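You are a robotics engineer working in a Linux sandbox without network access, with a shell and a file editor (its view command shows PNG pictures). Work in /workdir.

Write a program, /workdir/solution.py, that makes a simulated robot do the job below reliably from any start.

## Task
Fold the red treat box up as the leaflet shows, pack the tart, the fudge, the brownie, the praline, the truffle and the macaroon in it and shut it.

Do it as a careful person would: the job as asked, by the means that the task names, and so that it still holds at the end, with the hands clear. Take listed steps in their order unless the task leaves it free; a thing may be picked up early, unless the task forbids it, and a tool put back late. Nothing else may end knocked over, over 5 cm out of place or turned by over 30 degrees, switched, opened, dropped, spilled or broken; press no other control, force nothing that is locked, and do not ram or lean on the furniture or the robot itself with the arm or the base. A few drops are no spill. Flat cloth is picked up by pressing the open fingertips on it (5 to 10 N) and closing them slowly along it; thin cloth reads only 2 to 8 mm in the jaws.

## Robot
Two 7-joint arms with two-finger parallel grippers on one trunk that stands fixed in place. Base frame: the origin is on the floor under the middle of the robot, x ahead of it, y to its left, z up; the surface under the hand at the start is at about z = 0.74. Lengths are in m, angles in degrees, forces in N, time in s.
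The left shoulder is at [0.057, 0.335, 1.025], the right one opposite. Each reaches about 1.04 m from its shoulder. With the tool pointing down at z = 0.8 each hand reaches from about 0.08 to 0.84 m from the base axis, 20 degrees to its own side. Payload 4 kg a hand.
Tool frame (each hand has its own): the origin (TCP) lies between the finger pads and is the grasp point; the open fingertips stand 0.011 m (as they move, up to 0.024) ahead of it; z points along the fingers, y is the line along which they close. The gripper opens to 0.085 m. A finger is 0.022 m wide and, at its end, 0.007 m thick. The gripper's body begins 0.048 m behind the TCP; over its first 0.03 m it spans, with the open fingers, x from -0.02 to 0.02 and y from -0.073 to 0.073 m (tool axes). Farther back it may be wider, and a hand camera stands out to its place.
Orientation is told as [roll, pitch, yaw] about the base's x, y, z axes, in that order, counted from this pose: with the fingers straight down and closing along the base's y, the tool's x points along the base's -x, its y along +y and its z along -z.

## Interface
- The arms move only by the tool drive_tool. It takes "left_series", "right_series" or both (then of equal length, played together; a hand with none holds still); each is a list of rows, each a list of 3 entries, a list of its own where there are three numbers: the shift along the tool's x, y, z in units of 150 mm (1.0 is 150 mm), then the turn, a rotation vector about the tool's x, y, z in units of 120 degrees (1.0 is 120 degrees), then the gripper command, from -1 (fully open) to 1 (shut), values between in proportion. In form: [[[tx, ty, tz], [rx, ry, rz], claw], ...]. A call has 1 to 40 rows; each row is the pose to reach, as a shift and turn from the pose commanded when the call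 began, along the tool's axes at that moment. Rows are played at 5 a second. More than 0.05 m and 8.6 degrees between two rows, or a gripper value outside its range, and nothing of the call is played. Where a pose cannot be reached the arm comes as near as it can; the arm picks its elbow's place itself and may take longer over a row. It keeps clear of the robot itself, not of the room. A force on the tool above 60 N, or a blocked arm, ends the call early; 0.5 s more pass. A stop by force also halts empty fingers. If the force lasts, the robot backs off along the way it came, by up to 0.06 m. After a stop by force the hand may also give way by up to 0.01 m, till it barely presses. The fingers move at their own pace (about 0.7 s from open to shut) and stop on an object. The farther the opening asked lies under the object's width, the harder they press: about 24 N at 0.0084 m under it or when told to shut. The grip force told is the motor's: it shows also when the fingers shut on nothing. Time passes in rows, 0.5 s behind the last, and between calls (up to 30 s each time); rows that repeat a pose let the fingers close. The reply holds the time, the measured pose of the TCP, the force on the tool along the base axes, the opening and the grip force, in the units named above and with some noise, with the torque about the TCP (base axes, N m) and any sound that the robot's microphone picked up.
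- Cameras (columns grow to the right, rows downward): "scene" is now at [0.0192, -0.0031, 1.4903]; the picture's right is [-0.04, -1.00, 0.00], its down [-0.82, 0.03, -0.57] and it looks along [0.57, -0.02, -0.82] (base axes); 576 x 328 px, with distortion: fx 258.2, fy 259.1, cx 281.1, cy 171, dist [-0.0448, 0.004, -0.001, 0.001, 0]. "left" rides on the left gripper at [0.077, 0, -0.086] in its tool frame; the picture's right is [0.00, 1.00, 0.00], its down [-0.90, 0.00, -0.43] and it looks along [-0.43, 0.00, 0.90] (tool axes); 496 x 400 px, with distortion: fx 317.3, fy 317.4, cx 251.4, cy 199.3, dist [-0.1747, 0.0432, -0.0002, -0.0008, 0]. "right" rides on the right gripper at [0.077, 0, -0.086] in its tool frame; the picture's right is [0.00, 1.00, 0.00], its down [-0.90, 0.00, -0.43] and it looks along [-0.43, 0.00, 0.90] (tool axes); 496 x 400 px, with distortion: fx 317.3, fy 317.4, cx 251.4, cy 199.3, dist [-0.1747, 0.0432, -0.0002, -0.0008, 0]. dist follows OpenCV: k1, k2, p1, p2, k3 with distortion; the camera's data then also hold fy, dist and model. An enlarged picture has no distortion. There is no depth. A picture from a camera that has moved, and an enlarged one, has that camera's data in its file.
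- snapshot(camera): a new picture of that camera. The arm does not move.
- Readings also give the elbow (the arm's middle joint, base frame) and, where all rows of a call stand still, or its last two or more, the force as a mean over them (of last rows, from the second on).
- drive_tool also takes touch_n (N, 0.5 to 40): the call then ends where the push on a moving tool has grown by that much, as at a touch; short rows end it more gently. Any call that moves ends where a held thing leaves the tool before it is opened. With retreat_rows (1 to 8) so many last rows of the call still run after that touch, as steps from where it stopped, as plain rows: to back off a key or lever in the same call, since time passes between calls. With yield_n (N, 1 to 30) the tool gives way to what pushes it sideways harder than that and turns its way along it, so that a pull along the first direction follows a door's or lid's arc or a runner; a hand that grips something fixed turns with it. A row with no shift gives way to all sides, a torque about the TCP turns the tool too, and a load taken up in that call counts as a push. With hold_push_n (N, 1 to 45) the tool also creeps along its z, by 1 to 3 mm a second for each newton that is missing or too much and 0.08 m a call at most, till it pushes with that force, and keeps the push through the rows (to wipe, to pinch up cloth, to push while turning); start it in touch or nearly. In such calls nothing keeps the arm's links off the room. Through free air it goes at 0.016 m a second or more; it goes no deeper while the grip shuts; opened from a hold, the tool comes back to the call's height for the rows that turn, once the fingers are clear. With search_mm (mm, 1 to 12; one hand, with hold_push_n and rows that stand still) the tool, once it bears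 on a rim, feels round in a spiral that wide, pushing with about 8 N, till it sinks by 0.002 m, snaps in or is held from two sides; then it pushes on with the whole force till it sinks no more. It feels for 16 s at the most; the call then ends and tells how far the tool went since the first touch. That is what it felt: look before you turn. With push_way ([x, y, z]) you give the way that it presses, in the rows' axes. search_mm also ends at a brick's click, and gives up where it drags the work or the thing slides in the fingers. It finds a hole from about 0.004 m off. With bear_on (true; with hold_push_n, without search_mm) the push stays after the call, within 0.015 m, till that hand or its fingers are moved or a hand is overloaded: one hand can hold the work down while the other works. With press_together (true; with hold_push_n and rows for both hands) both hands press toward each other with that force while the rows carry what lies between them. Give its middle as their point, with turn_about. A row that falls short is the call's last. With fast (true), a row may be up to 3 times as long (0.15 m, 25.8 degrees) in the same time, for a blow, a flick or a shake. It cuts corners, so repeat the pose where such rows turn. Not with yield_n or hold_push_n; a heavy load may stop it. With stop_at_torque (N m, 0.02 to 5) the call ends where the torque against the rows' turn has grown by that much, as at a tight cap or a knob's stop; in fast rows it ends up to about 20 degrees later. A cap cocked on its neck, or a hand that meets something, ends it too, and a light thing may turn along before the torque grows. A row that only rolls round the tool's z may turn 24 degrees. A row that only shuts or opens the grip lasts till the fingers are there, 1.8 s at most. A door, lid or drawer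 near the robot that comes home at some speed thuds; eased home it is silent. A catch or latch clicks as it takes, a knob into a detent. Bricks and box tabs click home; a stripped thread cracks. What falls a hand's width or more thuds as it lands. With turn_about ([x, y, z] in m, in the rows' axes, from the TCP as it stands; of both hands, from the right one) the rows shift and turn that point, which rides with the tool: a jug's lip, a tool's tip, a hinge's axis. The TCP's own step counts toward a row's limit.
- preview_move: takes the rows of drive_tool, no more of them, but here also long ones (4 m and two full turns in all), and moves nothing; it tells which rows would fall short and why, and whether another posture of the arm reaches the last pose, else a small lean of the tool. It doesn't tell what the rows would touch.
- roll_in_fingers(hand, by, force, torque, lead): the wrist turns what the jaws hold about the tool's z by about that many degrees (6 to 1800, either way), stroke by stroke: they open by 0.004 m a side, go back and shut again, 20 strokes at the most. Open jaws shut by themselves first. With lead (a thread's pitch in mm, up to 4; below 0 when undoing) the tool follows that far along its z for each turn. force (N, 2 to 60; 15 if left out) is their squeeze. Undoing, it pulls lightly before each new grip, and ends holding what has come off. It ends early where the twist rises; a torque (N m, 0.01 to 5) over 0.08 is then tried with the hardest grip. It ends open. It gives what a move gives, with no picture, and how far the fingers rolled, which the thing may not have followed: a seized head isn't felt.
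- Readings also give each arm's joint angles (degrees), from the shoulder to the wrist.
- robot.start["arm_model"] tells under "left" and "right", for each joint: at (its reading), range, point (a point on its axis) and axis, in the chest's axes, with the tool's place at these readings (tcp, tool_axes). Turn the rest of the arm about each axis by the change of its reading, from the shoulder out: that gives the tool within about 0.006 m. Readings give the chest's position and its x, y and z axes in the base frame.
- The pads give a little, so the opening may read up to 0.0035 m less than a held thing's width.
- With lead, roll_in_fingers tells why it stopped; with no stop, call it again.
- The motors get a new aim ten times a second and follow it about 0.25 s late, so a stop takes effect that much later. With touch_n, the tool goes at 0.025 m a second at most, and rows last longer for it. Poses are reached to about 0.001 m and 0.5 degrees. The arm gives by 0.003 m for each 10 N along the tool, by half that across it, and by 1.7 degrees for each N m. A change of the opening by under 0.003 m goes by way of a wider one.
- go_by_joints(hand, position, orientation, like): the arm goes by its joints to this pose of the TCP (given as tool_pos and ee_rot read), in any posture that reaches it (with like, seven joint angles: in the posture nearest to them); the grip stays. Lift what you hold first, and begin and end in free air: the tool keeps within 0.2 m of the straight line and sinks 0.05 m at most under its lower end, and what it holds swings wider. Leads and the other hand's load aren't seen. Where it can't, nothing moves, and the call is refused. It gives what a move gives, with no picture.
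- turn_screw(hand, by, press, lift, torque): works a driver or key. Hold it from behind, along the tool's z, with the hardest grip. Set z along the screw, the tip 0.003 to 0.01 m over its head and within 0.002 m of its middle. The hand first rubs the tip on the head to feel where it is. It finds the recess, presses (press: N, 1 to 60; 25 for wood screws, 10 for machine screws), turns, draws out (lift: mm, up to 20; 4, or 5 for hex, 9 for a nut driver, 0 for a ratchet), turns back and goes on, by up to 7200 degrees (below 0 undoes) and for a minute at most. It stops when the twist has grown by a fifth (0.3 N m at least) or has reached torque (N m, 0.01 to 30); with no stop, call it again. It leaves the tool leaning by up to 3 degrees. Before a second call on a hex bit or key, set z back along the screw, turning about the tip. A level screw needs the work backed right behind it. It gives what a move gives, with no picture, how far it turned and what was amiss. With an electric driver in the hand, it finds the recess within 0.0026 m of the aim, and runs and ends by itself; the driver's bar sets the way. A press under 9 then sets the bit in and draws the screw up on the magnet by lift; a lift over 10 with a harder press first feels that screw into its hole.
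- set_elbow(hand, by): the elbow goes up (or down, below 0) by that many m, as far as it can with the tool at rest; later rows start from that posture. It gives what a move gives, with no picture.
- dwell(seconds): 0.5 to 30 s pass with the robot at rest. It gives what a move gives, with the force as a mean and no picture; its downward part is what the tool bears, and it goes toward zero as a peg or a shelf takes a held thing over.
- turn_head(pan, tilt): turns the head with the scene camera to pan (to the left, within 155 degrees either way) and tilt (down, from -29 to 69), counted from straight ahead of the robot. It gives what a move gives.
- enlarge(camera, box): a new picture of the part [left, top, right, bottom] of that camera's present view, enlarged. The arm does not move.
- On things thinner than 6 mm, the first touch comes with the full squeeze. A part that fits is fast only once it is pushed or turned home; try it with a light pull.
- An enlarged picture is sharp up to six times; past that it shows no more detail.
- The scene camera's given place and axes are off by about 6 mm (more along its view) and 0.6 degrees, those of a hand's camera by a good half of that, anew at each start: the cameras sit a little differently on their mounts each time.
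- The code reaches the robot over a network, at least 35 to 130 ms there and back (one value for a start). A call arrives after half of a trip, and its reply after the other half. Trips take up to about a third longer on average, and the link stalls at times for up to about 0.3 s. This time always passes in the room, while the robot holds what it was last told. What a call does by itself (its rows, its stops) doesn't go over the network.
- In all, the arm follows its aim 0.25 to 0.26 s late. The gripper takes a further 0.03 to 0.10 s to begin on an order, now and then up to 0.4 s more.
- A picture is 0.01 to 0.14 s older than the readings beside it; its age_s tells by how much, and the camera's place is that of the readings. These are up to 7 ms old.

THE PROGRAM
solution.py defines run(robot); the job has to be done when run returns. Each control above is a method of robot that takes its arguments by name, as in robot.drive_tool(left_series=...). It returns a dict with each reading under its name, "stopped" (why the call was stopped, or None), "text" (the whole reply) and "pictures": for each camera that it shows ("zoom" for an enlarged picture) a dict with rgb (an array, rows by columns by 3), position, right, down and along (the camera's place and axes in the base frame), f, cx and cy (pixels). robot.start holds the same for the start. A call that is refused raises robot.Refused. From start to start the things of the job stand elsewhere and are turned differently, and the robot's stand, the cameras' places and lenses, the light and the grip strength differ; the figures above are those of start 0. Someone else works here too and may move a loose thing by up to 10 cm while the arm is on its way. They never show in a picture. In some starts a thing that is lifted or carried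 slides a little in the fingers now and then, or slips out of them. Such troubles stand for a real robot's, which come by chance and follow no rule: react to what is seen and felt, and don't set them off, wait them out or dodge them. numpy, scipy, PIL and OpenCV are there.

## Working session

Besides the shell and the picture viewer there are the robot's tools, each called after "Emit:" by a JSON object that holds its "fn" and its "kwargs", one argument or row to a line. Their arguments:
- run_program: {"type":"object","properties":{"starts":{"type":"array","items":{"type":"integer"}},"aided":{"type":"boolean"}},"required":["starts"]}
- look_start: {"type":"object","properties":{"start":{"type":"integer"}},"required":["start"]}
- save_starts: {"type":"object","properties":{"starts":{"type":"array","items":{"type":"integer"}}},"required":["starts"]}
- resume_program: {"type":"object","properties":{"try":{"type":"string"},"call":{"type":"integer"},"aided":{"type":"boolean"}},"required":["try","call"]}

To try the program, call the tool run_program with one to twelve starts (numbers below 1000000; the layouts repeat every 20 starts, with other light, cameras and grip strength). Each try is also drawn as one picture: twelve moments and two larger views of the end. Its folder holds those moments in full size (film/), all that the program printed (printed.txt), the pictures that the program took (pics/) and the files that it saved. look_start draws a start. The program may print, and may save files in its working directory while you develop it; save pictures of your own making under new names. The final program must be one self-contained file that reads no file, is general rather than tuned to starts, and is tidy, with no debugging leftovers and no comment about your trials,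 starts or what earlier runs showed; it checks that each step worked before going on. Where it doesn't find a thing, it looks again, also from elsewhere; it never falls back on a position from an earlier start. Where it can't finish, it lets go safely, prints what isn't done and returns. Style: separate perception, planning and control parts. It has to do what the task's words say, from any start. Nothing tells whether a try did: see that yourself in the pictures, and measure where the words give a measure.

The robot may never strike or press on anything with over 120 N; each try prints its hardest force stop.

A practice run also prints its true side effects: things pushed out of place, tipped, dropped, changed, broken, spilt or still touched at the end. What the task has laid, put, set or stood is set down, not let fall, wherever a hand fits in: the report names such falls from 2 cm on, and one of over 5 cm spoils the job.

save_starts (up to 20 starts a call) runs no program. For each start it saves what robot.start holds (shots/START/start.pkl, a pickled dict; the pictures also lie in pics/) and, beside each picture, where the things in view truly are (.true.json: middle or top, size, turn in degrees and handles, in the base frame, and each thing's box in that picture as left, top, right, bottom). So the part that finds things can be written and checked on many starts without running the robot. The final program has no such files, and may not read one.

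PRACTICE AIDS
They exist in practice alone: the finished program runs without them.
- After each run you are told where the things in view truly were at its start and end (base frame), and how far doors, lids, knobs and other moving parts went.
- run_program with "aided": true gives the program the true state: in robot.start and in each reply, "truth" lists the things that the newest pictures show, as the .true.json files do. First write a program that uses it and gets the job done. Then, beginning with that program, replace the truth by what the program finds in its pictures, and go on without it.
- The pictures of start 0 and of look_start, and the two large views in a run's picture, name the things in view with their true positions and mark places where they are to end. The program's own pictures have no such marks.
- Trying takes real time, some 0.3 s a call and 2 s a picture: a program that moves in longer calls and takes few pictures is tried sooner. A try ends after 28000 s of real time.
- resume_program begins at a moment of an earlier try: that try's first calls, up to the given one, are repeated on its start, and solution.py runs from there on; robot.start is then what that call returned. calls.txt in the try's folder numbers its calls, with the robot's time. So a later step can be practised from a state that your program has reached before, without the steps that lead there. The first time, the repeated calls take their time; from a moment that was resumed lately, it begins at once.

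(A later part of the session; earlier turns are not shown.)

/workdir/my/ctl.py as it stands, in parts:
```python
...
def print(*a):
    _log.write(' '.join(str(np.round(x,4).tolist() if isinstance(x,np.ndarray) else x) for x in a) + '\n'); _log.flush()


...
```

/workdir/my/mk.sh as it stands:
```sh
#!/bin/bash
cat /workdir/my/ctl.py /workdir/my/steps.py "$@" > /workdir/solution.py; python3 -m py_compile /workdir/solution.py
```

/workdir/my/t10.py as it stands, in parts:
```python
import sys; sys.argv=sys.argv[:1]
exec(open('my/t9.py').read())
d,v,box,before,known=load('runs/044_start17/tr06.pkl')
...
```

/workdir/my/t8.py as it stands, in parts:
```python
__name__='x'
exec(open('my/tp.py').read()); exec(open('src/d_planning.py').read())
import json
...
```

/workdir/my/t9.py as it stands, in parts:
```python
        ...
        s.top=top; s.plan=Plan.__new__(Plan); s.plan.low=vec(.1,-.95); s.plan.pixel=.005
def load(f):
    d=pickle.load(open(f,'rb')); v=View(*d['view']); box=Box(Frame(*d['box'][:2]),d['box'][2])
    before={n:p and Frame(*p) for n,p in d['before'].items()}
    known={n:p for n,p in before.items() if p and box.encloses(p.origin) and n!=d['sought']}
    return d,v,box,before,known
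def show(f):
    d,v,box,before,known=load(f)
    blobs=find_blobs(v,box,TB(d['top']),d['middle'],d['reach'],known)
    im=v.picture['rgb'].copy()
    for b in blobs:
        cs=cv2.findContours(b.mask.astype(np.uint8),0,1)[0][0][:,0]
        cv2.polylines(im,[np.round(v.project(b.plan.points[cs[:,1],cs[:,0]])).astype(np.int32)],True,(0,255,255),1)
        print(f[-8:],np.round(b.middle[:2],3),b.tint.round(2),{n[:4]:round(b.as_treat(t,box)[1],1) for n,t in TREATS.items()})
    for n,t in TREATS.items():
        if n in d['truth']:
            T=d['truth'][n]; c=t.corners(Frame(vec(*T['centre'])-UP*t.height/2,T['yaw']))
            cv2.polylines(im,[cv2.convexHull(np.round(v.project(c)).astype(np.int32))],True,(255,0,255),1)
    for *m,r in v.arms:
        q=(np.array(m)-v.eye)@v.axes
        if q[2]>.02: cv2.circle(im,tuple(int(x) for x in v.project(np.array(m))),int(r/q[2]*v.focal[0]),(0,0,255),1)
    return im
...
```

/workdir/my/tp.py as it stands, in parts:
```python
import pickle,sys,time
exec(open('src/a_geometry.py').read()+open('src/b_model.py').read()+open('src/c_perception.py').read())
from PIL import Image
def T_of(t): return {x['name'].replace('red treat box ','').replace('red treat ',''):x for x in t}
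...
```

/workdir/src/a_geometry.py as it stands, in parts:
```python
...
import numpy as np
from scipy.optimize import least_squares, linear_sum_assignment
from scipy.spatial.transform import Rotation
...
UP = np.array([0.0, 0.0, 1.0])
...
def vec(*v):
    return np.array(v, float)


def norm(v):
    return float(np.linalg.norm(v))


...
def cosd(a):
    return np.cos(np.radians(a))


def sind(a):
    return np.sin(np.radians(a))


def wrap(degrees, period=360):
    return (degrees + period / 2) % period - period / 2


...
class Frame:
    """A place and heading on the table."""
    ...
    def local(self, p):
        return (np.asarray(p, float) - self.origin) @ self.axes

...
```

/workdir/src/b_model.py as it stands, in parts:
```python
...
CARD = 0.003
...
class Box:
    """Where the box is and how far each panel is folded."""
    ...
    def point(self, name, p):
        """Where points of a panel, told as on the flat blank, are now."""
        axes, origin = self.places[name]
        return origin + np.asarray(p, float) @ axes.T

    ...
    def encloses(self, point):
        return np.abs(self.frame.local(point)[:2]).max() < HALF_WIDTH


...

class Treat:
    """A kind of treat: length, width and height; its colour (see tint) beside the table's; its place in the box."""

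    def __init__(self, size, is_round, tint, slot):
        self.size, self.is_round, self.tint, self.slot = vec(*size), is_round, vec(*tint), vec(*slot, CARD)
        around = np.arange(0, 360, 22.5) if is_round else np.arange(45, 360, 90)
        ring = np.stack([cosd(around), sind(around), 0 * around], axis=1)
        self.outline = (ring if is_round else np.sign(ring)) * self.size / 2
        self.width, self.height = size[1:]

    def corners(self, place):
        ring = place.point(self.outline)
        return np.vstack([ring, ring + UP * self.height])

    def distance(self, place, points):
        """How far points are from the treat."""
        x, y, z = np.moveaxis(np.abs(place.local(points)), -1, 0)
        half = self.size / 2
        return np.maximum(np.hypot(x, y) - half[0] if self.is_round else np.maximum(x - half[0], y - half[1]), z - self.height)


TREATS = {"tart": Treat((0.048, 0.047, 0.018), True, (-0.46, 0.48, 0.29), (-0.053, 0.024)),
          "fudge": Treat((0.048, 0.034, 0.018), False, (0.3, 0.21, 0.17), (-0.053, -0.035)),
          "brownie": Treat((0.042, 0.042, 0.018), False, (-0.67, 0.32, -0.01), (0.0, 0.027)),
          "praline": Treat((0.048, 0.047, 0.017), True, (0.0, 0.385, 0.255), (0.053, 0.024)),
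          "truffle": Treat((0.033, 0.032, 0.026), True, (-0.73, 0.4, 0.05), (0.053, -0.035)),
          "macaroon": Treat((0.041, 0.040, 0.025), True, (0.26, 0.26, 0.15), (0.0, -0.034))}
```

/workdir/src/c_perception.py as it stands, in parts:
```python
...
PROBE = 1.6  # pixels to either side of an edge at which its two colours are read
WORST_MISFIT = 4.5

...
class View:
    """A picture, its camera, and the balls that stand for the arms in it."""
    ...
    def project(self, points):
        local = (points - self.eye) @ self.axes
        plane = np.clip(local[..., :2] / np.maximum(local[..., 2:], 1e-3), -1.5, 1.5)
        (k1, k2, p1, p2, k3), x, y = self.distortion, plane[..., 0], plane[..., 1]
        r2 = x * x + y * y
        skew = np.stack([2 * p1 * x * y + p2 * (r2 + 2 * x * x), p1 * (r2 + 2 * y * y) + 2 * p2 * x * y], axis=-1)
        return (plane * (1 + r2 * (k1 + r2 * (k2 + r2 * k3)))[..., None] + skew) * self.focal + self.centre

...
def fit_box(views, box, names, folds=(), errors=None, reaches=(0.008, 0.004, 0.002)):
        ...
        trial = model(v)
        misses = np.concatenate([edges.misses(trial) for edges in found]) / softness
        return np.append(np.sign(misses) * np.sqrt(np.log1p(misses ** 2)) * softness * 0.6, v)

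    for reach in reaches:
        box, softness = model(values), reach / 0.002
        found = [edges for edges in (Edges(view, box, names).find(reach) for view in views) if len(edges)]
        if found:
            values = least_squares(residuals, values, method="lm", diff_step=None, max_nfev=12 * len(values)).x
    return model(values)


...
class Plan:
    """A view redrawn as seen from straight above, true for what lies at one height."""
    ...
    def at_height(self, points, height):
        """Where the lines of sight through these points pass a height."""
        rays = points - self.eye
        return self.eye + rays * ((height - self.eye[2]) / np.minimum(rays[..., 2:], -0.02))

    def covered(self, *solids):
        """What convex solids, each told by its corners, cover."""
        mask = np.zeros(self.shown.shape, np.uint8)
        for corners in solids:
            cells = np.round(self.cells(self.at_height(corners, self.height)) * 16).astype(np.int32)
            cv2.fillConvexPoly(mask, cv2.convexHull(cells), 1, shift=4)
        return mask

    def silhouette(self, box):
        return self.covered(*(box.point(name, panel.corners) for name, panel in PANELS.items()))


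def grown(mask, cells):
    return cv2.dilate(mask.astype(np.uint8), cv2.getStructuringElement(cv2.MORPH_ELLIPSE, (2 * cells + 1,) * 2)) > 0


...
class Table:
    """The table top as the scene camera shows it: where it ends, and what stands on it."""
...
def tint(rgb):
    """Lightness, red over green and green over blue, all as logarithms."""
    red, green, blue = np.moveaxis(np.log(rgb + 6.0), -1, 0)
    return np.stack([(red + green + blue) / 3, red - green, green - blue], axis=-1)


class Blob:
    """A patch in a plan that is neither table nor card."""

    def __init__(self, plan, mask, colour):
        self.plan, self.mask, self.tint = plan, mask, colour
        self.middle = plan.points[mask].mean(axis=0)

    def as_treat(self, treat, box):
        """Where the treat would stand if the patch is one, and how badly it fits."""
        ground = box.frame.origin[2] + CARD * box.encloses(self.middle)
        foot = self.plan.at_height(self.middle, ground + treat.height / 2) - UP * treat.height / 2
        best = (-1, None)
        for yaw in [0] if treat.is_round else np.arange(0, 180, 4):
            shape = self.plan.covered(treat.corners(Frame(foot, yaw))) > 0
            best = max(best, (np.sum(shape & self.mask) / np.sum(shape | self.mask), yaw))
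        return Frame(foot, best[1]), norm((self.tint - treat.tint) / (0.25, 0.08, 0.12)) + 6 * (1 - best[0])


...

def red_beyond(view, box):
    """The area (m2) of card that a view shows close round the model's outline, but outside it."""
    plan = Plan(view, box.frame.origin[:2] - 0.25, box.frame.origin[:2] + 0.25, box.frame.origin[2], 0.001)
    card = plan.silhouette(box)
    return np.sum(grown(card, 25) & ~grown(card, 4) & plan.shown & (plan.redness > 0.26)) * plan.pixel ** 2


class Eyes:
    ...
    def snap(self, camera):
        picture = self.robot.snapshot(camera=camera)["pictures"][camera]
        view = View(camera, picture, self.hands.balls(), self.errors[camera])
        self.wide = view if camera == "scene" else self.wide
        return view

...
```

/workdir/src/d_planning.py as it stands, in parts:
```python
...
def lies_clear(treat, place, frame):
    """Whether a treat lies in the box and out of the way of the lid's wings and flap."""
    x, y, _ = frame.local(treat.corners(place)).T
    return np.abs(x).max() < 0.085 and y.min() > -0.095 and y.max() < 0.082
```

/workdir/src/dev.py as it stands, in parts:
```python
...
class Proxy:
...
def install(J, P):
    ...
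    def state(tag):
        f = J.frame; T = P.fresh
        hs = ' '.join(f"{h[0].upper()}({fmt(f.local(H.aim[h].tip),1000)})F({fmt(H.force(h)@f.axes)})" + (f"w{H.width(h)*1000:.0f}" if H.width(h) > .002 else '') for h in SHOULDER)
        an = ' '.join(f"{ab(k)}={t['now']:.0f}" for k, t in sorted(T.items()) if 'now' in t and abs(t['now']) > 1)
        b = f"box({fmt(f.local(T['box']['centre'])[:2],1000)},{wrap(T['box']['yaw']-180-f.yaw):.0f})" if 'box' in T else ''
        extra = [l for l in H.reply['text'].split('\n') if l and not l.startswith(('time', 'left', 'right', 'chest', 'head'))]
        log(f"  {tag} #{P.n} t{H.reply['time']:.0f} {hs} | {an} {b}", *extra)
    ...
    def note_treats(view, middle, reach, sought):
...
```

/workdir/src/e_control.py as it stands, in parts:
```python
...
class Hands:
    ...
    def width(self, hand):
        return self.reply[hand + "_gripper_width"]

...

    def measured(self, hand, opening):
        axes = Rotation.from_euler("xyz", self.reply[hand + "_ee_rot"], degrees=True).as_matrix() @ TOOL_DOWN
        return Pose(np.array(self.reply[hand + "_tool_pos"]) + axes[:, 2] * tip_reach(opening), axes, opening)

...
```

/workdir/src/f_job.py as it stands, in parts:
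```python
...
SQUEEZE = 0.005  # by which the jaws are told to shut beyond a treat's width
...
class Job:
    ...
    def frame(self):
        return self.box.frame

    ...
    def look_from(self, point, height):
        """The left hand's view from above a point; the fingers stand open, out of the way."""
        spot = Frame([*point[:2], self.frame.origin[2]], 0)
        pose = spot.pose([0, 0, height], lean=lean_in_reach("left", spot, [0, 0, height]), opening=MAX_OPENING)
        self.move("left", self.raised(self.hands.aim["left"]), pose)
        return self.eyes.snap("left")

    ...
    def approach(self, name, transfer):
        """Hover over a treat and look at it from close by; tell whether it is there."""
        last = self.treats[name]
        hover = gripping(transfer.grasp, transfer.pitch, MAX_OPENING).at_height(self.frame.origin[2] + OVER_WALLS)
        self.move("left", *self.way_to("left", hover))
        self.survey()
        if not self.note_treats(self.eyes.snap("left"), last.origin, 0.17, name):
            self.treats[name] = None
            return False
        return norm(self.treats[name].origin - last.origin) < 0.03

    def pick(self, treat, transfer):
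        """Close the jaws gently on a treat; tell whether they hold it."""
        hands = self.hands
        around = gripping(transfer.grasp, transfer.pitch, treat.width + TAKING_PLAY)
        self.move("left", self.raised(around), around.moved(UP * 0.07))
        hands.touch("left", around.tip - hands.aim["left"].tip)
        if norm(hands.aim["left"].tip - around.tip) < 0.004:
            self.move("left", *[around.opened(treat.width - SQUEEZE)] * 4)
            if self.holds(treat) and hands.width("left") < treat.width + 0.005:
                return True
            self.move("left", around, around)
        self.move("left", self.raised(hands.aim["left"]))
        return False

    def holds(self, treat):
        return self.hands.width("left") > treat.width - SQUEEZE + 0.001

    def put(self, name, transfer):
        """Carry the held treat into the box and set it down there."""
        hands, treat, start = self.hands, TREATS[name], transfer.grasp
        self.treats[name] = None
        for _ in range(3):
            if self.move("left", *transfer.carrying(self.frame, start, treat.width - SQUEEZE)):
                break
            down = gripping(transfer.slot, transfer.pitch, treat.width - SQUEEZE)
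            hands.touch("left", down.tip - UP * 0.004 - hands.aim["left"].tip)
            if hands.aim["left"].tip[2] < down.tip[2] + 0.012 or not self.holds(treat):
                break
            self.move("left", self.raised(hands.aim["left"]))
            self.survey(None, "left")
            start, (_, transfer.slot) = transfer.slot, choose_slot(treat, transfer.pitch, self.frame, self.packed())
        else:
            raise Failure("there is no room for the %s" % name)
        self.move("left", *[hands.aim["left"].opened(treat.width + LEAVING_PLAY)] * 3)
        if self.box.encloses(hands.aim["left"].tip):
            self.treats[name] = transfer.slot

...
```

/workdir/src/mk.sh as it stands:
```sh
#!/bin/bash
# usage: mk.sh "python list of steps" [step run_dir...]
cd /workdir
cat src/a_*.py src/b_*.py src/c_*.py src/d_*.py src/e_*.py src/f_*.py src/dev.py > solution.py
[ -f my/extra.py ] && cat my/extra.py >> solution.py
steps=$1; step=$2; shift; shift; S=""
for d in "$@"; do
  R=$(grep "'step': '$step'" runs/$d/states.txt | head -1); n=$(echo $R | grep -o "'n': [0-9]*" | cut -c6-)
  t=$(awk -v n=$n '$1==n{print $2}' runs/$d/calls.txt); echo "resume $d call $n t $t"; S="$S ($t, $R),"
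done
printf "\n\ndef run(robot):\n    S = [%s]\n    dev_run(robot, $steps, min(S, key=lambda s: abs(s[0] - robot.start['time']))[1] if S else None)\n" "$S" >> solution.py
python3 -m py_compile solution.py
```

View /workdir/my/m1.png

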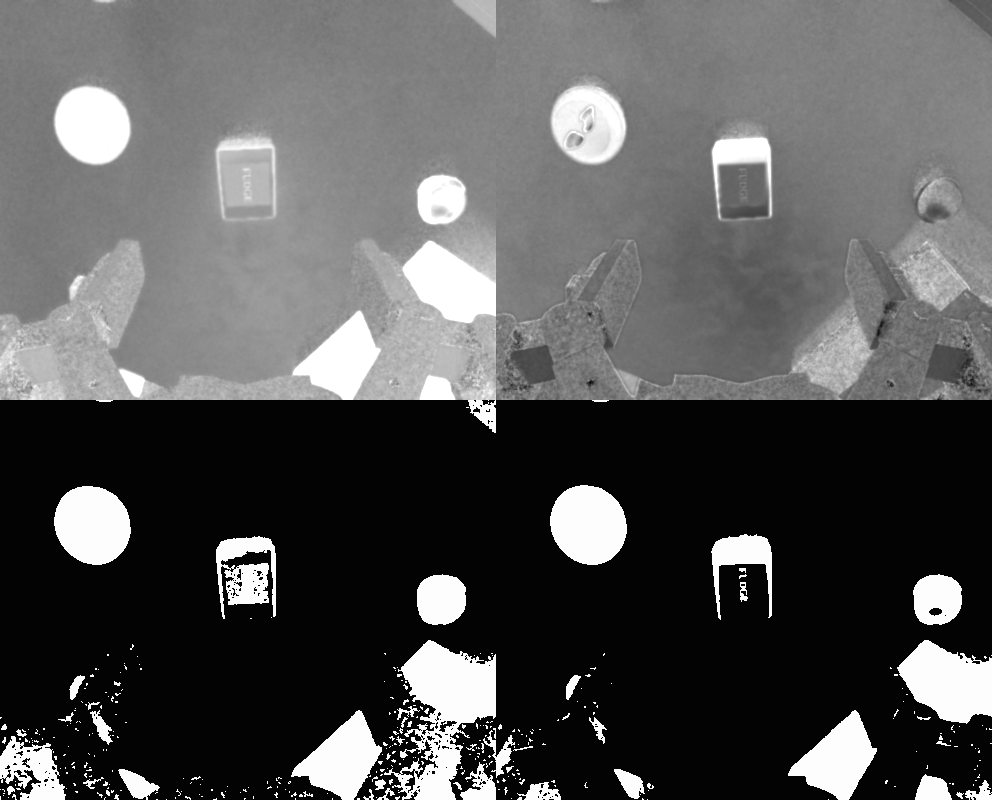

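```bash
cd /workdir && python3 - <<'E'
s=open('src/b_model.py').read()
a=s.index('class Treat:')
s=s[:a]+'''class Treat:
    """A kind of treat: length, width and height; its colour (see tint) beside the table's; its place in the box.

    A round one has a profile: shares of its height, each with the share of its width that it has there.
    """

    def __init__(self, size, tint, slot, profile=None):
        self.size, self.tint, self.slot = vec(*size), vec(*tint), vec(*slot, CARD)
        self.width, self.height = size[1:]
        self.is_round = profile is not None
        around = np.arange(0, 360, 22.5) if self.is_round else np.arange(45, 360, 90)
        ring = np.stack([cosd(around), sind(around), 0 * around], axis=1)
        self.outline = (ring if self.is_round else np.sign(ring)) * self.size / 2
        self.shape = np.vstack([self.outline * wide + UP * self.height * high for high, wide in profile or ((0, 1), (1, 1))])

    def distance(self, place, points):
        """How far points are from the treat."""
        x, y, z = np.moveaxis(np.abs(place.local(points)), -1, 0)
        half = self.size / 2
        return np.maximum(np.hypot(x, y) - half[0] if self.is_round else np.maximum(x - half[0], y - half[1]), z - self.height)


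TREATS = {"tart": Treat((0.048, 0.047, 0.018), (-0.5, 0.5, 0.28), (-0.053, 0.024), ((0, 0.75), (0.9, 1))),
          "fudge": Treat((0.048, 0.034, 0.018), (0.3, 0.2, 0.17), (-0.053, -0.035)),
          "brownie": Treat((0.042, 0.042, 0.018), (-0.67, 0.32, -0.01), (0.0, 0.027)),
          "praline": Treat((0.048, 0.047, 0.017), (-0.05, 0.385, 0.255), (0.053, 0.024), ((0, 0.85), (0.5, 1), (0.85, 0.85))),
          "truffle": Treat((0.033, 0.032, 0.026), (-0.75, 0.4, 0.05), (0.053, -0.035), ((0, 0.7), (0.55, 1), (0.8, 0.75), (1, 0.2))),
          "macaroon": Treat((0.041, 0.040, 0.025), (0.26, 0.26, 0.15), (0.0, -0.034), ((0, 0.8), (0.25, 1), (0.7, 1), (1, 0.55)))}
'''
open('src/b_model.py','w').write(s)

s=open('src/c_perception.py').read()
a=s.index('class Blob:'); b=s.index('def red_beyond')
s=s[:a]+'''def hull(points):
    """The outline round points of a plan in mm, its area and its middle."""
    outline = cv2.convexHull((points[:, :2] * 1000).astype(np.float32))
    moments = cv2.moments(outline)
    return outline, moments["m00"], vec(moments["m10"], moments["m01"], 0) / moments["m00"] / 1000


class Blob:
    """A patch in a plan that is neither table nor card."""

    def __init__(self, plan, mask, colour):
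        self.plan, self.tint = plan, colour
        self.outline, self.area, middle = hull(plan.points[mask])
        self.middle = middle + UP * plan.height
        self.fullness = min(1.0, mask.sum() * (plan.pixel * 1000) ** 2 / self.area / 1.03)

    def as_treat(self, treat, box):
        """How badly the patch fits a treat, and where that would stand."""
        def seen_at(place):
            return hull(self.plan.at_height(place.point(treat.shape), self.plan.height))

        def overlap(place):
            outline, area, _ = seen_at(place)
            common = cv2.intersectConvexConvex(outline, self.outline)[0]
            return common / (area + self.area - common)

        foot = vec(*self.middle[:2], box.frame.origin[2] + CARD * box.encloses(self.middle))
        foot += (self.middle - seen_at(Frame(foot, 0))[2]) * (1, 1, 0)
        place = max((Frame(foot, yaw) for yaw in ([0] if treat.is_round else range(0, 180, 3))), key=overlap)
        return norm((self.tint - treat.tint) / (0.3, 0.1, 0.15)) + 7 * (1 - overlap(place) * self.fullness), place


def strangeness(plan, card, bare):
    """How far each cell's colour is from the table's and the card's, 1 being clearly apart; and the table's tint."""
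    tints = tint(plan.rgb)
    ground = np.median(tints[bare], axis=0)
    around = cv2.medianBlur((np.where(bare, tints[..., 0], ground[0]) * 40).astype(np.uint8), 61) / 40
    from_table = np.maximum.reduce([(tints[..., 0] - np.maximum(around, ground[0])) / 0.26,
                                    (tints[..., 1] - ground[1]) / 0.13, (tints[..., 2] - ground[2]) / 0.26])
    reds = tints[plan.shown & card & (plan.redness > 0.3)]
    red = np.median(reds, axis=0) if len(reds) > 200 else ground + (0, 1.1, 0)
    from_card = np.maximum((red[1] - tints[..., 1]) / 0.33, (tints[..., 2] - red[2]) / 0.26)
    return np.minimum(np.where(grown(~card, 4), from_table, 9), np.where(grown(card, 4), from_card, 9)), ground


def find_blobs(view, box, table, middle, reach, known):
    """Patches of a treat's size on the table or in the box, within reach (m) of a point, apart from known treats."""
    plan = Plan(view, middle[:2] - reach, middle[:2] + reach, box.frame.origin[2] + 0.011, 0.0015)
    card, support = plan.silhouette(box) > 0, table.support(plan.points)
    seen = plan.shown & (support > 0)
    bare = seen & ~grown(card, 6) & (plan.redness < 0.06)
    if bare.sum() < 200:
        return []
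    strange, ground = strangeness(plan, card, bare)
    seen &= plan.covered(*(place.point(TREATS[name].shape) for name, place in known.items())) == 0
    blobs = []
    for level in (0.75, 1.0, 1.5):
        mask = (seen & (strange > level)).astype(np.uint8)
        for hole in cv2.findContours(mask, cv2.RETR_LIST, cv2.CHAIN_APPROX_SIMPLE)[0]:
            if cv2.contourArea(hole) * plan.pixel ** 2 < 0.002:
                cv2.drawContours(mask, [hole], 0, 1, cv2.FILLED)
        count, labels = cv2.connectedComponents(grown(~grown(mask == 0, 4), 4).astype(np.uint8))
        for patch in (labels == label for label in range(1, count)):
            whole = plan.shown[grown(patch, 2)].all() and patch[1:-1, 1:-1].sum() == patch.sum()
            if whole and 0.0003 < patch.sum() * plan.pixel ** 2 < 0.004 and support[patch].mean() > 0.015:
                blobs.append(Blob(plan, grown(patch, 1) & (mask > 0), tint(plan.rgb[~grown(~patch, 2)].mean(axis=0)) - ground))
    return blobs


def name_blobs(blobs, expected, box):
    """Where the treats stand that these patches can be; expected gives the last place of each, or None."""
    fits, found = [], {}
    for blob in blobs:
        for name, last in expected.items():
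            misfit, place = blob.as_treat(TREATS[name], box)
            fits.append((misfit - (last is not None and norm(last.origin - place.origin) < 0.025), name, place))
    for misfit, name, place in sorted(fits, key=lambda fit: fit[0]):
        if misfit < WORST_MISFIT and name not in found and all(norm(place.origin - taken.origin) > 0.025 for taken in found.values()):
            found[name] = place
    return found


'''+s[b:]
open('src/c_perception.py','w').write(s)
for f,o,n in (('src/d_planning.py','frame.local(treat.corners(place))','frame.local(place.point(treat.outline))'),('src/a_geometry.py','least_squares, linear_sum_assignment','least_squares'),
   ('my/t9.py',"c=t.corners(Frame(vec(*T['centre'])-UP*t.height/2,T['yaw']))","c=Frame(vec(*T['centre'])-UP*t.height/2,T['yaw']).point(t.shape)"),
   ('my/t9.py',"""        cs=cv2.findContours(b.mask.astype(np.uint8),0,1)[0][0][:,0]
        cv2.polylines(im,[np.round(v.project(b.plan.points[cs[:,1],cs[:,0]])).astype(np.int32)],True,(0,255,255),1)
        print(f[-8:],np.round(b.middle[:2],3),b.tint.round(2),{n[:4]:round(b.as_treat(t,box)[1],1) for n,t in TREATS.items()})
""","""        o=b.outline[:,0]/1000; o=np.c_[o,np.full(len(o),b.plan.height)]
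        cv2.polylines(im,[np.round(v.project(o)).astype(np.int32)],True,(0,255,255),1)
        if V: print(f[-8:],np.round(b.middle[:2],3),b.tint.round(2),' '.join(f'{n[:4]} {b.as_treat(t,box)[0]:.1f}' for n,t in TREATS.items()))
    got=name_blobs(blobs,{n:p for n,p in before.items() if n not in known},box)
    print(f[-8:],d['sought'],' '.join(f"{n[:4]}{np.round((p.origin-d['truth'][n]['centre'])[:2]*1000)}"+('' if TREATS[n].is_round else f"{wrap(p.yaw-d['truth'][n]['yaw'],90):.0f}") for n,p in got.items()))
"""),('my/t9.py','def load(f):','import os; V=os.environ.get("V")\ndef load(f):')):
    s=open(f).read(); assert o in s,(f,o); open(f,'w').write(s.replace(o,n))
E
cat > my/t6.py <<'E'
__name__='x'
exec(open('my/tp.py').read())
import json; np.set_printoptions(suppress=True,linewidth=200)
F={n:[] for n in TREATS}; tiles=[]
for s in range(20):
    st=pickle.load(open(f'shots/{s}/start.pkl','rb'))
    T=T_of(json.load(open(f'shots/{s}/pics/000_scene.true.json'))['things']); b=T['box']
    sv=View('scene',st['pictures']['scene'],[],np.zeros(6))
    box=Box(Frame([*b['centre'][:2],.74],b['yaw']%360-180)); tb=Table(sv,box)
    for cam in ('scene','left'):
        T=T_of(json.load(open(f'shots/{s}/pics/000_{cam}.true.json'))['things'])
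        v=View(cam,st['pictures'][cam],[],np.zeros(6)); t=time.time()
        blobs=find_blobs(v,box,tb,vec(.52,.08),.42,{}); got=name_blobs(blobs,dict.fromkeys(TREATS),box); t=time.time()-t
        out=[]
        for n in TREATS:
            c=np.array(T[n]['centre']) if n in T else vec(9,9,9); near=[q for q in blobs if norm((q.middle-c)[:2])<.025]
            if near:
                q=min(near,key=lambda q:q.as_treat(TREATS[n],box)[0]); m,f=q.as_treat(TREATS[n],box); F[n].append([*q.tint,q.area,m,wrap(f.yaw-T[n]['yaw'],90 if n=='brownie' else 180),cam=='left'])
            if n in got and norm((got[n].origin-c)[:2])>.025: out.append(n+' WRONG')
            elif n in T and not near: out.append(n+' unseen')
            elif n in T and n not in got: out.append(n+' unnamed')
        extra=[(np.round(q.middle[:2],2).tolist(),round(min(q.as_treat(t,box)[0] for t in TREATS.values()),1)) for q in blobs if min(norm((q.middle-np.array(T[n]['centre']))[:2]) for n in TREATS if n in T)>.025]
        extra=[e for e in extra if e[1]<5.5]
        if (out or extra) and len(sys.argv)>1: print(s,cam,out,extra,round(t,1))
for n,f in F.items():
    f=np.array(f)
    for k in (0,1): g=f[f[:,-1]==k]; print(n,k,len(g),np.round(np.median(g,0)[:6],2),np.round(g.std(0)[:6],2),'max misfit',g[:,4].max().round(1))
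E
V=1 python3 my/t9.py 044_start17 1 3 4 6; python3 my/t6.py v | sed 's/np.float64//g'
```

```text
tr01.pkl [0.4   0.222] [-0.67  0.32 -0.04] tart 3.9 fudg 5.0 brow 1.1 pral 4.1 truf 5.0 maca 5.1
tr01.pkl [0.406 0.086] [-0.42  0.5   0.3 ] tart 1.5 fudg 5.1 brow 4.0 pral 3.1 truf 6.5 maca 5.6
tr01.pkl [0.534 0.272] [-0.06  0.39  0.26] tart 2.7 fudg 3.5 brow 4.0 pral 1.3 truf 6.7 maca 3.7
tr01.pkl [0.559 0.175] [0.22 0.2  0.16] tart 5.9 fudg 0.6 brow 4.8 pral 4.3 truf 7.9 maca 2.8
tr01.pkl [0.615 0.053] [-0.91  0.41  0.06] tart 3.8 fudg 6.9 brow 3.7 pral 4.6 truf 3.4 maca 5.6
tr01.pkl [0.62  0.305] [0.22 0.25 0.15] tart 4.3 fudg 2.6 brow 5.1 pral 2.2 truf 6.7 maca 0.6
tr01.pkl [0.4   0.222] [-0.66  0.32 -0.04] tart 3.8 fudg 5.1 brow 1.3 pral 4.0 truf 4.8 maca 4.8
tr01.pkl [0.406 0.086] [-0.44  0.51  0.31] tart 1.3 fudg 5.3 brow 4.0 pral 3.0 truf 6.4 maca 5.5
tr01.pkl [0.534 0.272] [-0.05  0.39  0.27] tart 2.4 fudg 3.6 brow 4.2 pral 1.0 truf 6.6 maca 3.4
tr01.pkl [0.558 0.175] [0.24 0.2  0.15] tart 5.9 fudg 0.8 brow 4.9 pral 4.3 truf 7.8 maca 2.7
tr01.pkl [0.617 0.056] [-0.9   0.46  0.06] tart 4.5 fudg 7.9 brow 5.0 pral 5.4 truf 2.4 maca 6.0
tr01.pkl [0.62  0.305] [0.24 0.25 0.15] tart 4.7 fudg 2.8 brow 5.5 pral 2.5 truf 6.4 maca 0.4
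tr01.pkl [0.4   0.222] [-0.65  0.33 -0.03] tart 3.8 fudg 5.3 brow 1.7 pral 3.9 truf 4.5 maca 4.5
tr01.pkl [0.406 0.086] [-0.48  0.53  0.33] tart 1.0 fudg 5.6 brow 4.4 pral 2.9 truf 6.4 maca 5.4
tr01.pkl [0.534 0.272] [-0.04  0.4   0.27] tart 2.3 fudg 3.8 brow 4.6 pral 0.5 truf 6.3 maca 3.0
tr01.pkl [0.558 0.175] [0.27 0.2  0.14] tart 6.1 fudg 1.7 brow 5.5 pral 4.4 truf 7.4 maca 2.7
tr01.pkl [0.617 0.057] [-0.9   0.47  0.06] tart 5.1 fudg 8.3 brow 5.6 pral 6.1 truf 1.8 maca 6.8
tr01.pkl [0.62  0.305] [0.26 0.26 0.16] tart 5.7 fudg 3.3 brow 6.4 pral 3.5 truf 5.7 maca 1.2
tr01.pkl tart maca[-5. -5.] pral[-2. -4.] fudg[-0. -2.]1 tart[-0. -2.] brow[-0. -2.]4 truf[-2. -2.]
tr03.pkl [0.401 0.088] [-0.67  0.54  0.28] tart 1.1 fudg 6.1 brow 4.0 pral 3.5 truf 6.1 maca 6.0
tr03.pkl [0.401 0.088] [-0.68  0.54  0.28] tart 1.1 fudg 6.2 brow 4.0 pral 3.5 truf 6.0 maca 5.9
tr03.pkl [0.401 0.088] [-0.69  0.54  0.28] tart 1.0 fudg 6.3 brow 4.1 pral 3.4 truf 6.0 maca 5.8
tr03.pkl tart tart[-1. -0.]
tr04.pkl [ 0.443 -0.046] [-0.43  0.46  0.14] tart 2.0 fudg 4.8 brow 2.9 pral 3.1 truf 5.6 maca 5.1
tr04.pkl [ 0.443 -0.046] [-0.43  0.46  0.13] tart 1.9 fudg 4.8 brow 2.9 pral 3.0 truf 5.4 maca 4.9
tr04.pkl [ 0.443 -0.046] [-0.45  0.46  0.12] tart 1.8 fudg 5.1 brow 3.0 pral 2.9 truf 5.3 maca 4.8
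tr04.pkl tart tart[-1. -1.]
tr06.pkl [0.541 0.274] [-0.19  0.37  0.29] tart 1.9 fudg 4.0 brow 4.0 pral 1.1 truf 6.2 maca 3.3
tr06.pkl [0.56  0.176] [0.41 0.12 0.03] tart 7.2 fudg 1.8 brow 5.8 pral 5.6 truf 8.8 maca 3.9
tr06.pkl [0.619 0.056] [-0.83  0.35  0.  ] tart 5.3 fudg 7.4 brow 4.1 pral 5.4 truf 1.9 maca 5.8
tr06.pkl [0.541 0.274] [-0.18  0.37  0.29] tart 1.9 fudg 4.0 brow 4.1 pral 1.0 truf 6.1 maca 3.1
tr06.pkl [0.56  0.176] [0.41 0.12 0.03] tart 7.0 fudg 1.8 brow 5.8 pral 5.3 truf 8.5 maca 3.6
tr06.pkl [0.619 0.056] [-0.82  0.34  0.  ] tart 5.5 fudg 7.4 brow 4.2 pral 5.6 truf 1.8 maca 5.9
tr06.pkl [0.541 0.274] [-0.18  0.37  0.29] tart 2.1 fudg 4.1 brow 4.3 pral 0.8 truf 6.0 maca 2.9
tr06.pkl [0.57  0.182] [0.31 0.14 0.23] tart 8.4 fudg 4.7 brow 8.3 pral 6.4 truf 6.3 maca 4.4
tr06.pkl [0.618 0.056] [-0.81  0.34  0.  ] tart 5.8 fudg 7.6 brow 4.4 pral 5.9 truf 1.4 maca 6.2
tr06.pkl fudge pral[ 1. -2.] truf[-1. -0.] fudg[ 1. -1.]1
1 scene [] [([0.83, 0.14], (5.4))] 0.2
1 left [] [([0.82, 0.36], (4.9))] 0.2
2 scene [] [([0.81, -0.26], (5.1)), ([0.87, -0.24], (5.2))] 0.2
2 left [] [([0.82, 0.13], (4.5))] 0.2
3 scene [] [([0.8, 0.4], (5.0)), ([0.7, -0.06], (5.4)), ([0.82, -0.13], (4.6)), ([0.85, -0.11], (4.8))] 0.2
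4 scene [] [([0.37, -0.31], (4.7)), ([0.88, 0.47], (4.0))] 0.3
4 left [] [([0.85, 0.01], (4.6))] 0.2
5 left ['tart unseen', 'truffle unseen'] [([0.85, 0.05], (3.9))] 0.2
6 scene [] [([0.29, -0.13], (4.9)), ([0.8, 0.38], (4.2)), ([0.7, -0.17], (5.0))] 0.2
6 left ['brownie unseen'] [] 0.2
7 scene [] [([0.71, -0.12], (4.1))] 0.2
7 left ['brownie unseen', 'macaroon unseen'] [] 0.2
8 scene [] [([0.84, -0.3], (4.6))] 0.2
8 left ['praline unnamed'] [] 0.2
9 scene [] [([0.42, 0.1], (3.8)), ([0.36, -0.05], 5.1), ([0.75, -0.19], (4.4)), ([0.76, 0.01], (4.6)), ([0.76, 0.06], (3.1))] 0.2
9 left ['fudge unseen', 'macaroon unseen'] [] 0.2
10 scene [] [([0.32, -0.27], (4.9))] 0.2
11 scene [] [([0.84, -0.19], (3.8))] 0.2
11 left ['praline unseen'] [([0.7, 0.05], (4.7)), ([0.89, -0.01], (5.1))] 0.2
12 scene [] [([0.8, 0.42], (4.8)), ([0.87, 0.47], (4.3)), ([0.63, -0.07], (4.3)), ([0.66, -0.14], (5.4)), ([0.68, -0.18], 5.3), ([0.71, -0.11], (4.8)), ([0.73, -0.19], 5.4)] 0.3
13 scene [] [([0.74, -0.29], (4.1)), ([0.75, -0.22], (5.2)), ([0.73, -0.16], (3.0)), ([0.76, -0.1], (5.0)), ([0.78, 0.04], (5.4)), ([0.77, -0.02], (4.0))] 0.3
13 left ['tart unseen', 'fudge unseen', 'brownie unseen', 'praline unseen', 'macaroon unseen'] [] 0.1
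14 left ['fudge unseen', 'praline unseen', 'macaroon unseen'] [] 0.1
15 left ['tart unseen', 'brownie unseen'] [] 0.2
16 scene [] [([0.86, -0.15], 4.5), ([0.79, -0.14], 4.9), ([0.87, -0.23], (5.3))] 0.3
16 left ['tart unseen', 'fudge unseen'] [([0.88, -0.06], (5.1))] 0.2
17 scene [] [([0.87, -0.27], (5.3))] 0.2
17 left [] [([0.71, 0.43], (5.0)), ([0.72, 0.11], (4.0))] 0.2
18 left ['tart unnamed'] [] 0.2
19 scene [] [([0.71, -0.07], (4.0)), ([0.72, -0.08], (4.0)), ([0.78, -0.08], (5.2))] 0.2
19 left ['tart unseen', 'praline unseen', 'truffle unseen'] [] 0.1
tart 0 20 [  -0.46    0.48    0.31 1981.12    0.9    19.  ] [ 0.08  0.03  0.03 66.61  0.23 53.09] max misfit 1.7
tart 1 15 [  -0.5     0.52    0.31 1896.75    0.92    6.  ] [  0.09   0.03   0.05 246.7    1.08  52.89] max misfit 5.1
fudge 0 20 [   0.29    0.2     0.17 2251.69    1.01    0.  ] [  0.1    0.01   0.05 144.67   0.26   2.16] max misfit 1.5
fudge 1 16 [   0.33    0.21    0.16 2009.81    0.8     0.  ] [  0.09   0.01   0.04 212.31   0.32   1.17] max misfit 1.8
brownie 0 20 [  -0.67    0.3     0.01 2004.19    1.47    2.5 ] [ 0.09  0.01  0.03 97.56  0.29  5.95] max misfit 2.3
brownie 1 16 [  -0.64    0.32   -0.03 1983.38    1.03    1.5 ] [  0.1    0.02   0.03 144.06   0.29   2.64] max misfit 1.8
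praline 0 20 [   0.04    0.38    0.26 1906.31    0.93   20.5 ] [ 0.08  0.01  0.03 81.01  0.22 47.59] max misfit 1.3
praline 1 16 [   0.03    0.4     0.27 1815.75    0.76    3.  ] [  0.07   0.01   0.01 249.44   0.95  46.48] max misfit 4.6
truffle 0 20 [ -0.75   0.41   0.09 951.19   1.04 -16.5 ] [ 0.13  0.04  0.04 69.75  0.39 40.94] max misfit 1.8
truffle 1 18 [  -0.74    0.4     0.04 1005.19    1.33   -9.  ] [ 0.09  0.05  0.04 73.83  0.32 41.06] max misfit 2.1
macaroon 0 20 [   0.29    0.25    0.14 1734.19    0.88  -13.  ] [  0.09   0.01   0.02 143.59   0.25  47.16] max misfit 1.5
macaroon 1 16 [   0.24    0.26    0.17 1547.44    0.56   -6.5 ] [  0.08   0.02   0.02 161.22   0.65  48.06] max misfit 3.1
```

View /workdir/my/m1.png

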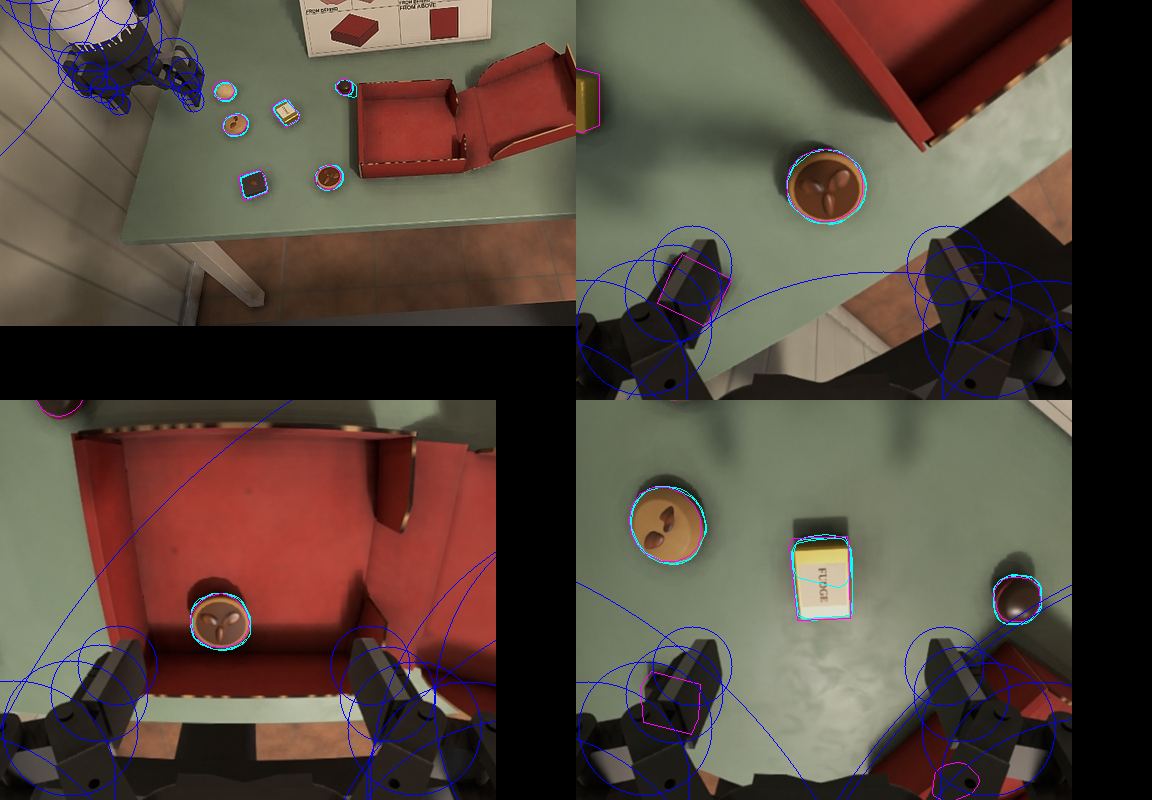

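```bash
cd /workdir && python3 - <<'E'
def sub(path, old, new, count=1):
    s=open(path).read(); assert old in s, (path, old); open(path,'w').write(s.replace(old,new,count))
sub('src/c_perception.py','WORST_MISFIT = 4.5','WORST_MISFIT = 3.4')
sub('src/c_perception.py','''            if whole and 0.0003 < patch.sum() * plan.pixel ** 2 < 0.004 and support[patch].mean() > 0.015:
''','''            alone = support[patch].mean() > 0.015 and np.median(strange[grown(patch, 6) & ~grown(patch, 2)]) < 0.7
            if whole and alone and 0.0003 < patch.sum() * plan.pixel ** 2 < 0.004:
''')
sub('src/f_job.py','''        if not self.note_treats(self.eyes.snap("left"), last.origin, 0.17, name):
            self.treats[name] = None
''','''        if not (self.note_treats(self.eyes.snap("left"), last.origin, 0.17, name)
                or self.note_treats(self.look_from(last.origin + vec(0.03, 0, 0), 0.18), last.origin, 0.2, name)):
            self.treats[name] = None
''')
sub('src/f_job.py','''    def holds(self, treat):
        return self.hands.width("left") > treat.width - SQUEEZE + 0.001

''','')
sub('src/f_job.py','if self.holds(treat) and hands','if hands.holds("left") and hands')
sub('src/f_job.py','or not self.holds(treat):','or not hands.holds("left"):')
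sub('src/e_control.py','''    def measured(self''','''    def holds(self, hand):
        return self.reply[hand + "_grip_force"] > 2.5 and self.width(hand) > 0.0015

    def measured(self''')
sub('src/dev.py','''f"w{H.width(h)*1000:.0f}" if''','''f"w{H.width(h)*1000:.1f}g{H.reply[h+'_grip_force']:.0f}" if''')
E
python3 my/t6.py v | sed 's/np.float64//g' | grep -v "left \['" | head -24; src/mk.sh "['pack','shut_lid']" shut_lid 043_start17
```

```text
1 scene [] [([0.83, 0.14], (5.4))] 0.2
3 scene [] [([0.8, 0.4], (5.0)), ([0.7, -0.06], (5.4))] 0.2
4 scene [] [([0.37, -0.31], (4.7))] 0.3
6 scene [] [([0.29, -0.13], (4.9))] 0.2
9 scene [] [([0.42, 0.1], (3.8)), ([0.36, -0.05], 5.1)] 0.2
10 scene [] [([0.32, -0.27], (4.9))] 0.3
16 scene [] [([0.86, -0.15], 4.5), ([0.79, -0.14], 4.9)] 0.3
tart 0 20 [  -0.46    0.48    0.31 1981.12    0.9    19.  ] [ 0.08  0.03  0.03 66.61  0.23 53.09] max misfit 1.7
tart 1 15 [  -0.5     0.52    0.31 1896.75    0.92    6.  ] [  0.09   0.03   0.05 246.7    1.08  52.89] max misfit 5.1
fudge 0 20 [   0.29    0.2     0.17 2251.69    1.01    0.  ] [  0.1    0.01   0.05 144.67   0.26   2.16] max misfit 1.5
fudge 1 16 [   0.33    0.21    0.16 2009.81    0.8     0.  ] [  0.09   0.01   0.04 212.31   0.32   1.17] max misfit 1.8
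brownie 0 20 [  -0.67    0.3     0.01 2004.19    1.47    2.5 ] [ 0.09  0.01  0.03 97.56  0.29  5.95] max misfit 2.3
brownie 1 16 [  -0.64    0.32   -0.03 1983.38    1.03    1.5 ] [  0.1    0.02   0.03 144.06   0.29   2.64] max misfit 1.8
praline 0 20 [   0.04    0.38    0.26 1906.31    0.93   20.5 ] [ 0.08  0.01  0.03 81.01  0.22 47.59] max misfit 1.3
praline 1 16 [   0.03    0.4     0.27 1815.75    0.76    3.  ] [  0.07   0.01   0.01 249.44   0.95  46.48] max misfit 4.6
truffle 0 20 [ -0.75   0.41   0.09 951.19   1.04 -16.5 ] [ 0.13  0.04  0.04 69.75  0.39 40.94] max misfit 1.8
truffle 1 18 [  -0.74    0.4     0.04 1005.19    1.33   -9.  ] [ 0.09  0.05  0.04 73.83  0.32 41.06] max misfit 2.1
macaroon 0 20 [   0.29    0.25    0.14 1734.19    0.88  -13.  ] [  0.09   0.01   0.02 143.59   0.25  47.16] max misfit 1.5
macaroon 1 16 [   0.24    0.26    0.17 1547.44    0.56   -6.5 ] [  0.08   0.02   0.02 161.22   0.65  48.06] max misfit 3.1
resume 043_start17 call 230 t 355.5
```

Emit:
{"fn": "resume_program", "kwargs": {
  "try": "043_start17",
  "call": 230,
  "aided": true
}}

```text
start 17: the program ran to its end; ended at 478 s after 91 calls; force stops 0; side effects: none; picture: runs/045_start17/film.png
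truly, at the start (base frame, m): red treat box middle [0.527, -0.206, 0.741], turned -180.0 degrees; tart middle [0.404, 0.087, 0.749], turned 153.0 degrees; red treat box inside top [0.527, -0.208, 0.743], turned -180.0 degrees; fudge middle [0.56, 0.177, 0.749], turned -145.0 degrees; brownie middle [0.401, 0.225, 0.749], turned -163.0 degrees; praline middle [0.539, 0.277, 0.748], turned 130.0 degrees; truffle middle [0.619, 0.058, 0.753], turned -115.0 degrees; macaroon middle [0.625, 0.31, 0.752], turned 7.0 degrees; red treat box front wall middle [0.527, -0.082, 0.741], turned to -0.0 degrees (shut 90.0, open 0.0); red treat box wall top middle [0.527, -0.051, 0.741], turned to -0.0 degrees (shut 90.0, open 0.0); red treat box right side middle [0.408, -0.207, 0.741], turned to 0.0 degrees (shut 90.0, open 0.0); red treat box right front ear middle [0.408, -0.084, 0.741], turned to -0.0 degrees (shut 90.0, open 0.0); red treat box left side middle [0.647, -0.206, 0.741], turned to 0.0 degrees (shut 90.0, open 0.0); red treat box inner wall middle [0.526, -0.021, 0.741], turned to -0.0 degrees (shut 90.0, open 0.0); red treat box left front ear middle [0.646, -0.083, 0.741], turned to -0.0 degrees (shut 90.0, open 0.0); red treat box back wall middle [0.528, -0.331, 0.741], turned to -0.0 degrees (shut 90.0, open 0.0)
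truly, at the end (base frame, m): red treat box middle [0.497, -0.068, 0.741], turned -180.0 degrees; tart middle [0.446, -0.044, 0.752], turned -167.0 degrees; red treat box inside top [0.497, -0.07, 0.743], turned -180.0 degrees; fudge middle [0.444, -0.104, 0.752], turned -180.0 degrees; brownie middle [0.403, 0.224, 0.749], turned -162.0 degrees; truffle middle [0.619, 0.058, 0.753], turned -115.0 degrees; red treat box lid flap middle [0.497, -0.363, 0.884], turned to 77.6 degrees (shut 90.0, open 0.0); red treat box lid middle [0.497, -0.291, 0.816], turned to -0.8 degrees (shut 90.0, open 0.0); red treat box left lid wing middle [0.586, -0.283, 0.837], turned to 84.0 degrees (shut 90.0, open 0.0); red treat box right lid wing middle [0.408, -0.283, 0.837], turned to 84.6 degrees (shut 90.0, open 0.0); red treat box wall top middle [0.497, 0.025, 0.797], turned to 78.0 degrees (shut 90.0, open 0.0); red treat box front wall middle [0.497, 0.029, 0.769], turned to 89.6 degrees (shut 90.0, open 0.0); red treat box inner wall middle [0.497, 0.021, 0.771], turned to 101.1 degrees (shut 90.0, open 0.0); red treat box back wall middle [0.497, -0.189, 0.756], turned to 31.2 degrees (shut 90.0, open 0.0); red treat box right side middle [0.404, -0.068, 0.769], turned to 88.6 degrees (shut 90.0, open 0.0); red treat box right back ear middle [0.434, -0.165, 0.77], turned to 83.1 degrees (shut 90.0, open 0.0)
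truly, parts that move: red treat box front wall turns from 90 (shut) to 0 (open) degrees: -0 at the start, -0 to 89.6 on the way, 89.6 at the end; red treat box wall top turns from 90 (shut) to 0 (open) degrees: -0 at the start, -0 to 78 on the way, 78 at the end; red treat box right side turns from 90 (shut) to 0 (open) degrees: 0 at the start, 0 to 88.6 on the way, 88.6 at the end; red treat box right front ear turns from 90 (shut) to 0 (open) degrees: -0 at the start, -0 to -0 on the way, -0 at the end; red treat box left side turns from 90 (shut) to 0 (open) degrees: 0 at the start, 0 to 88.6 on the way, 88.6 at the end; red treat box inner wall turns from 90 (shut) to 0 (open) degrees: -0 at the start, -0 to 101.1 on the way, 101.1 at the end; red treat box left front ear turns from 90 (shut) to 0 (open) degrees: -0 at the start, -0 to 89.6 on the way, 89.6 at the end; red treat box back wall turns from 90 (shut) to 0 (open) degrees: -0 at the start, -0 to 31.2 on the way, 31.2 at the end
```

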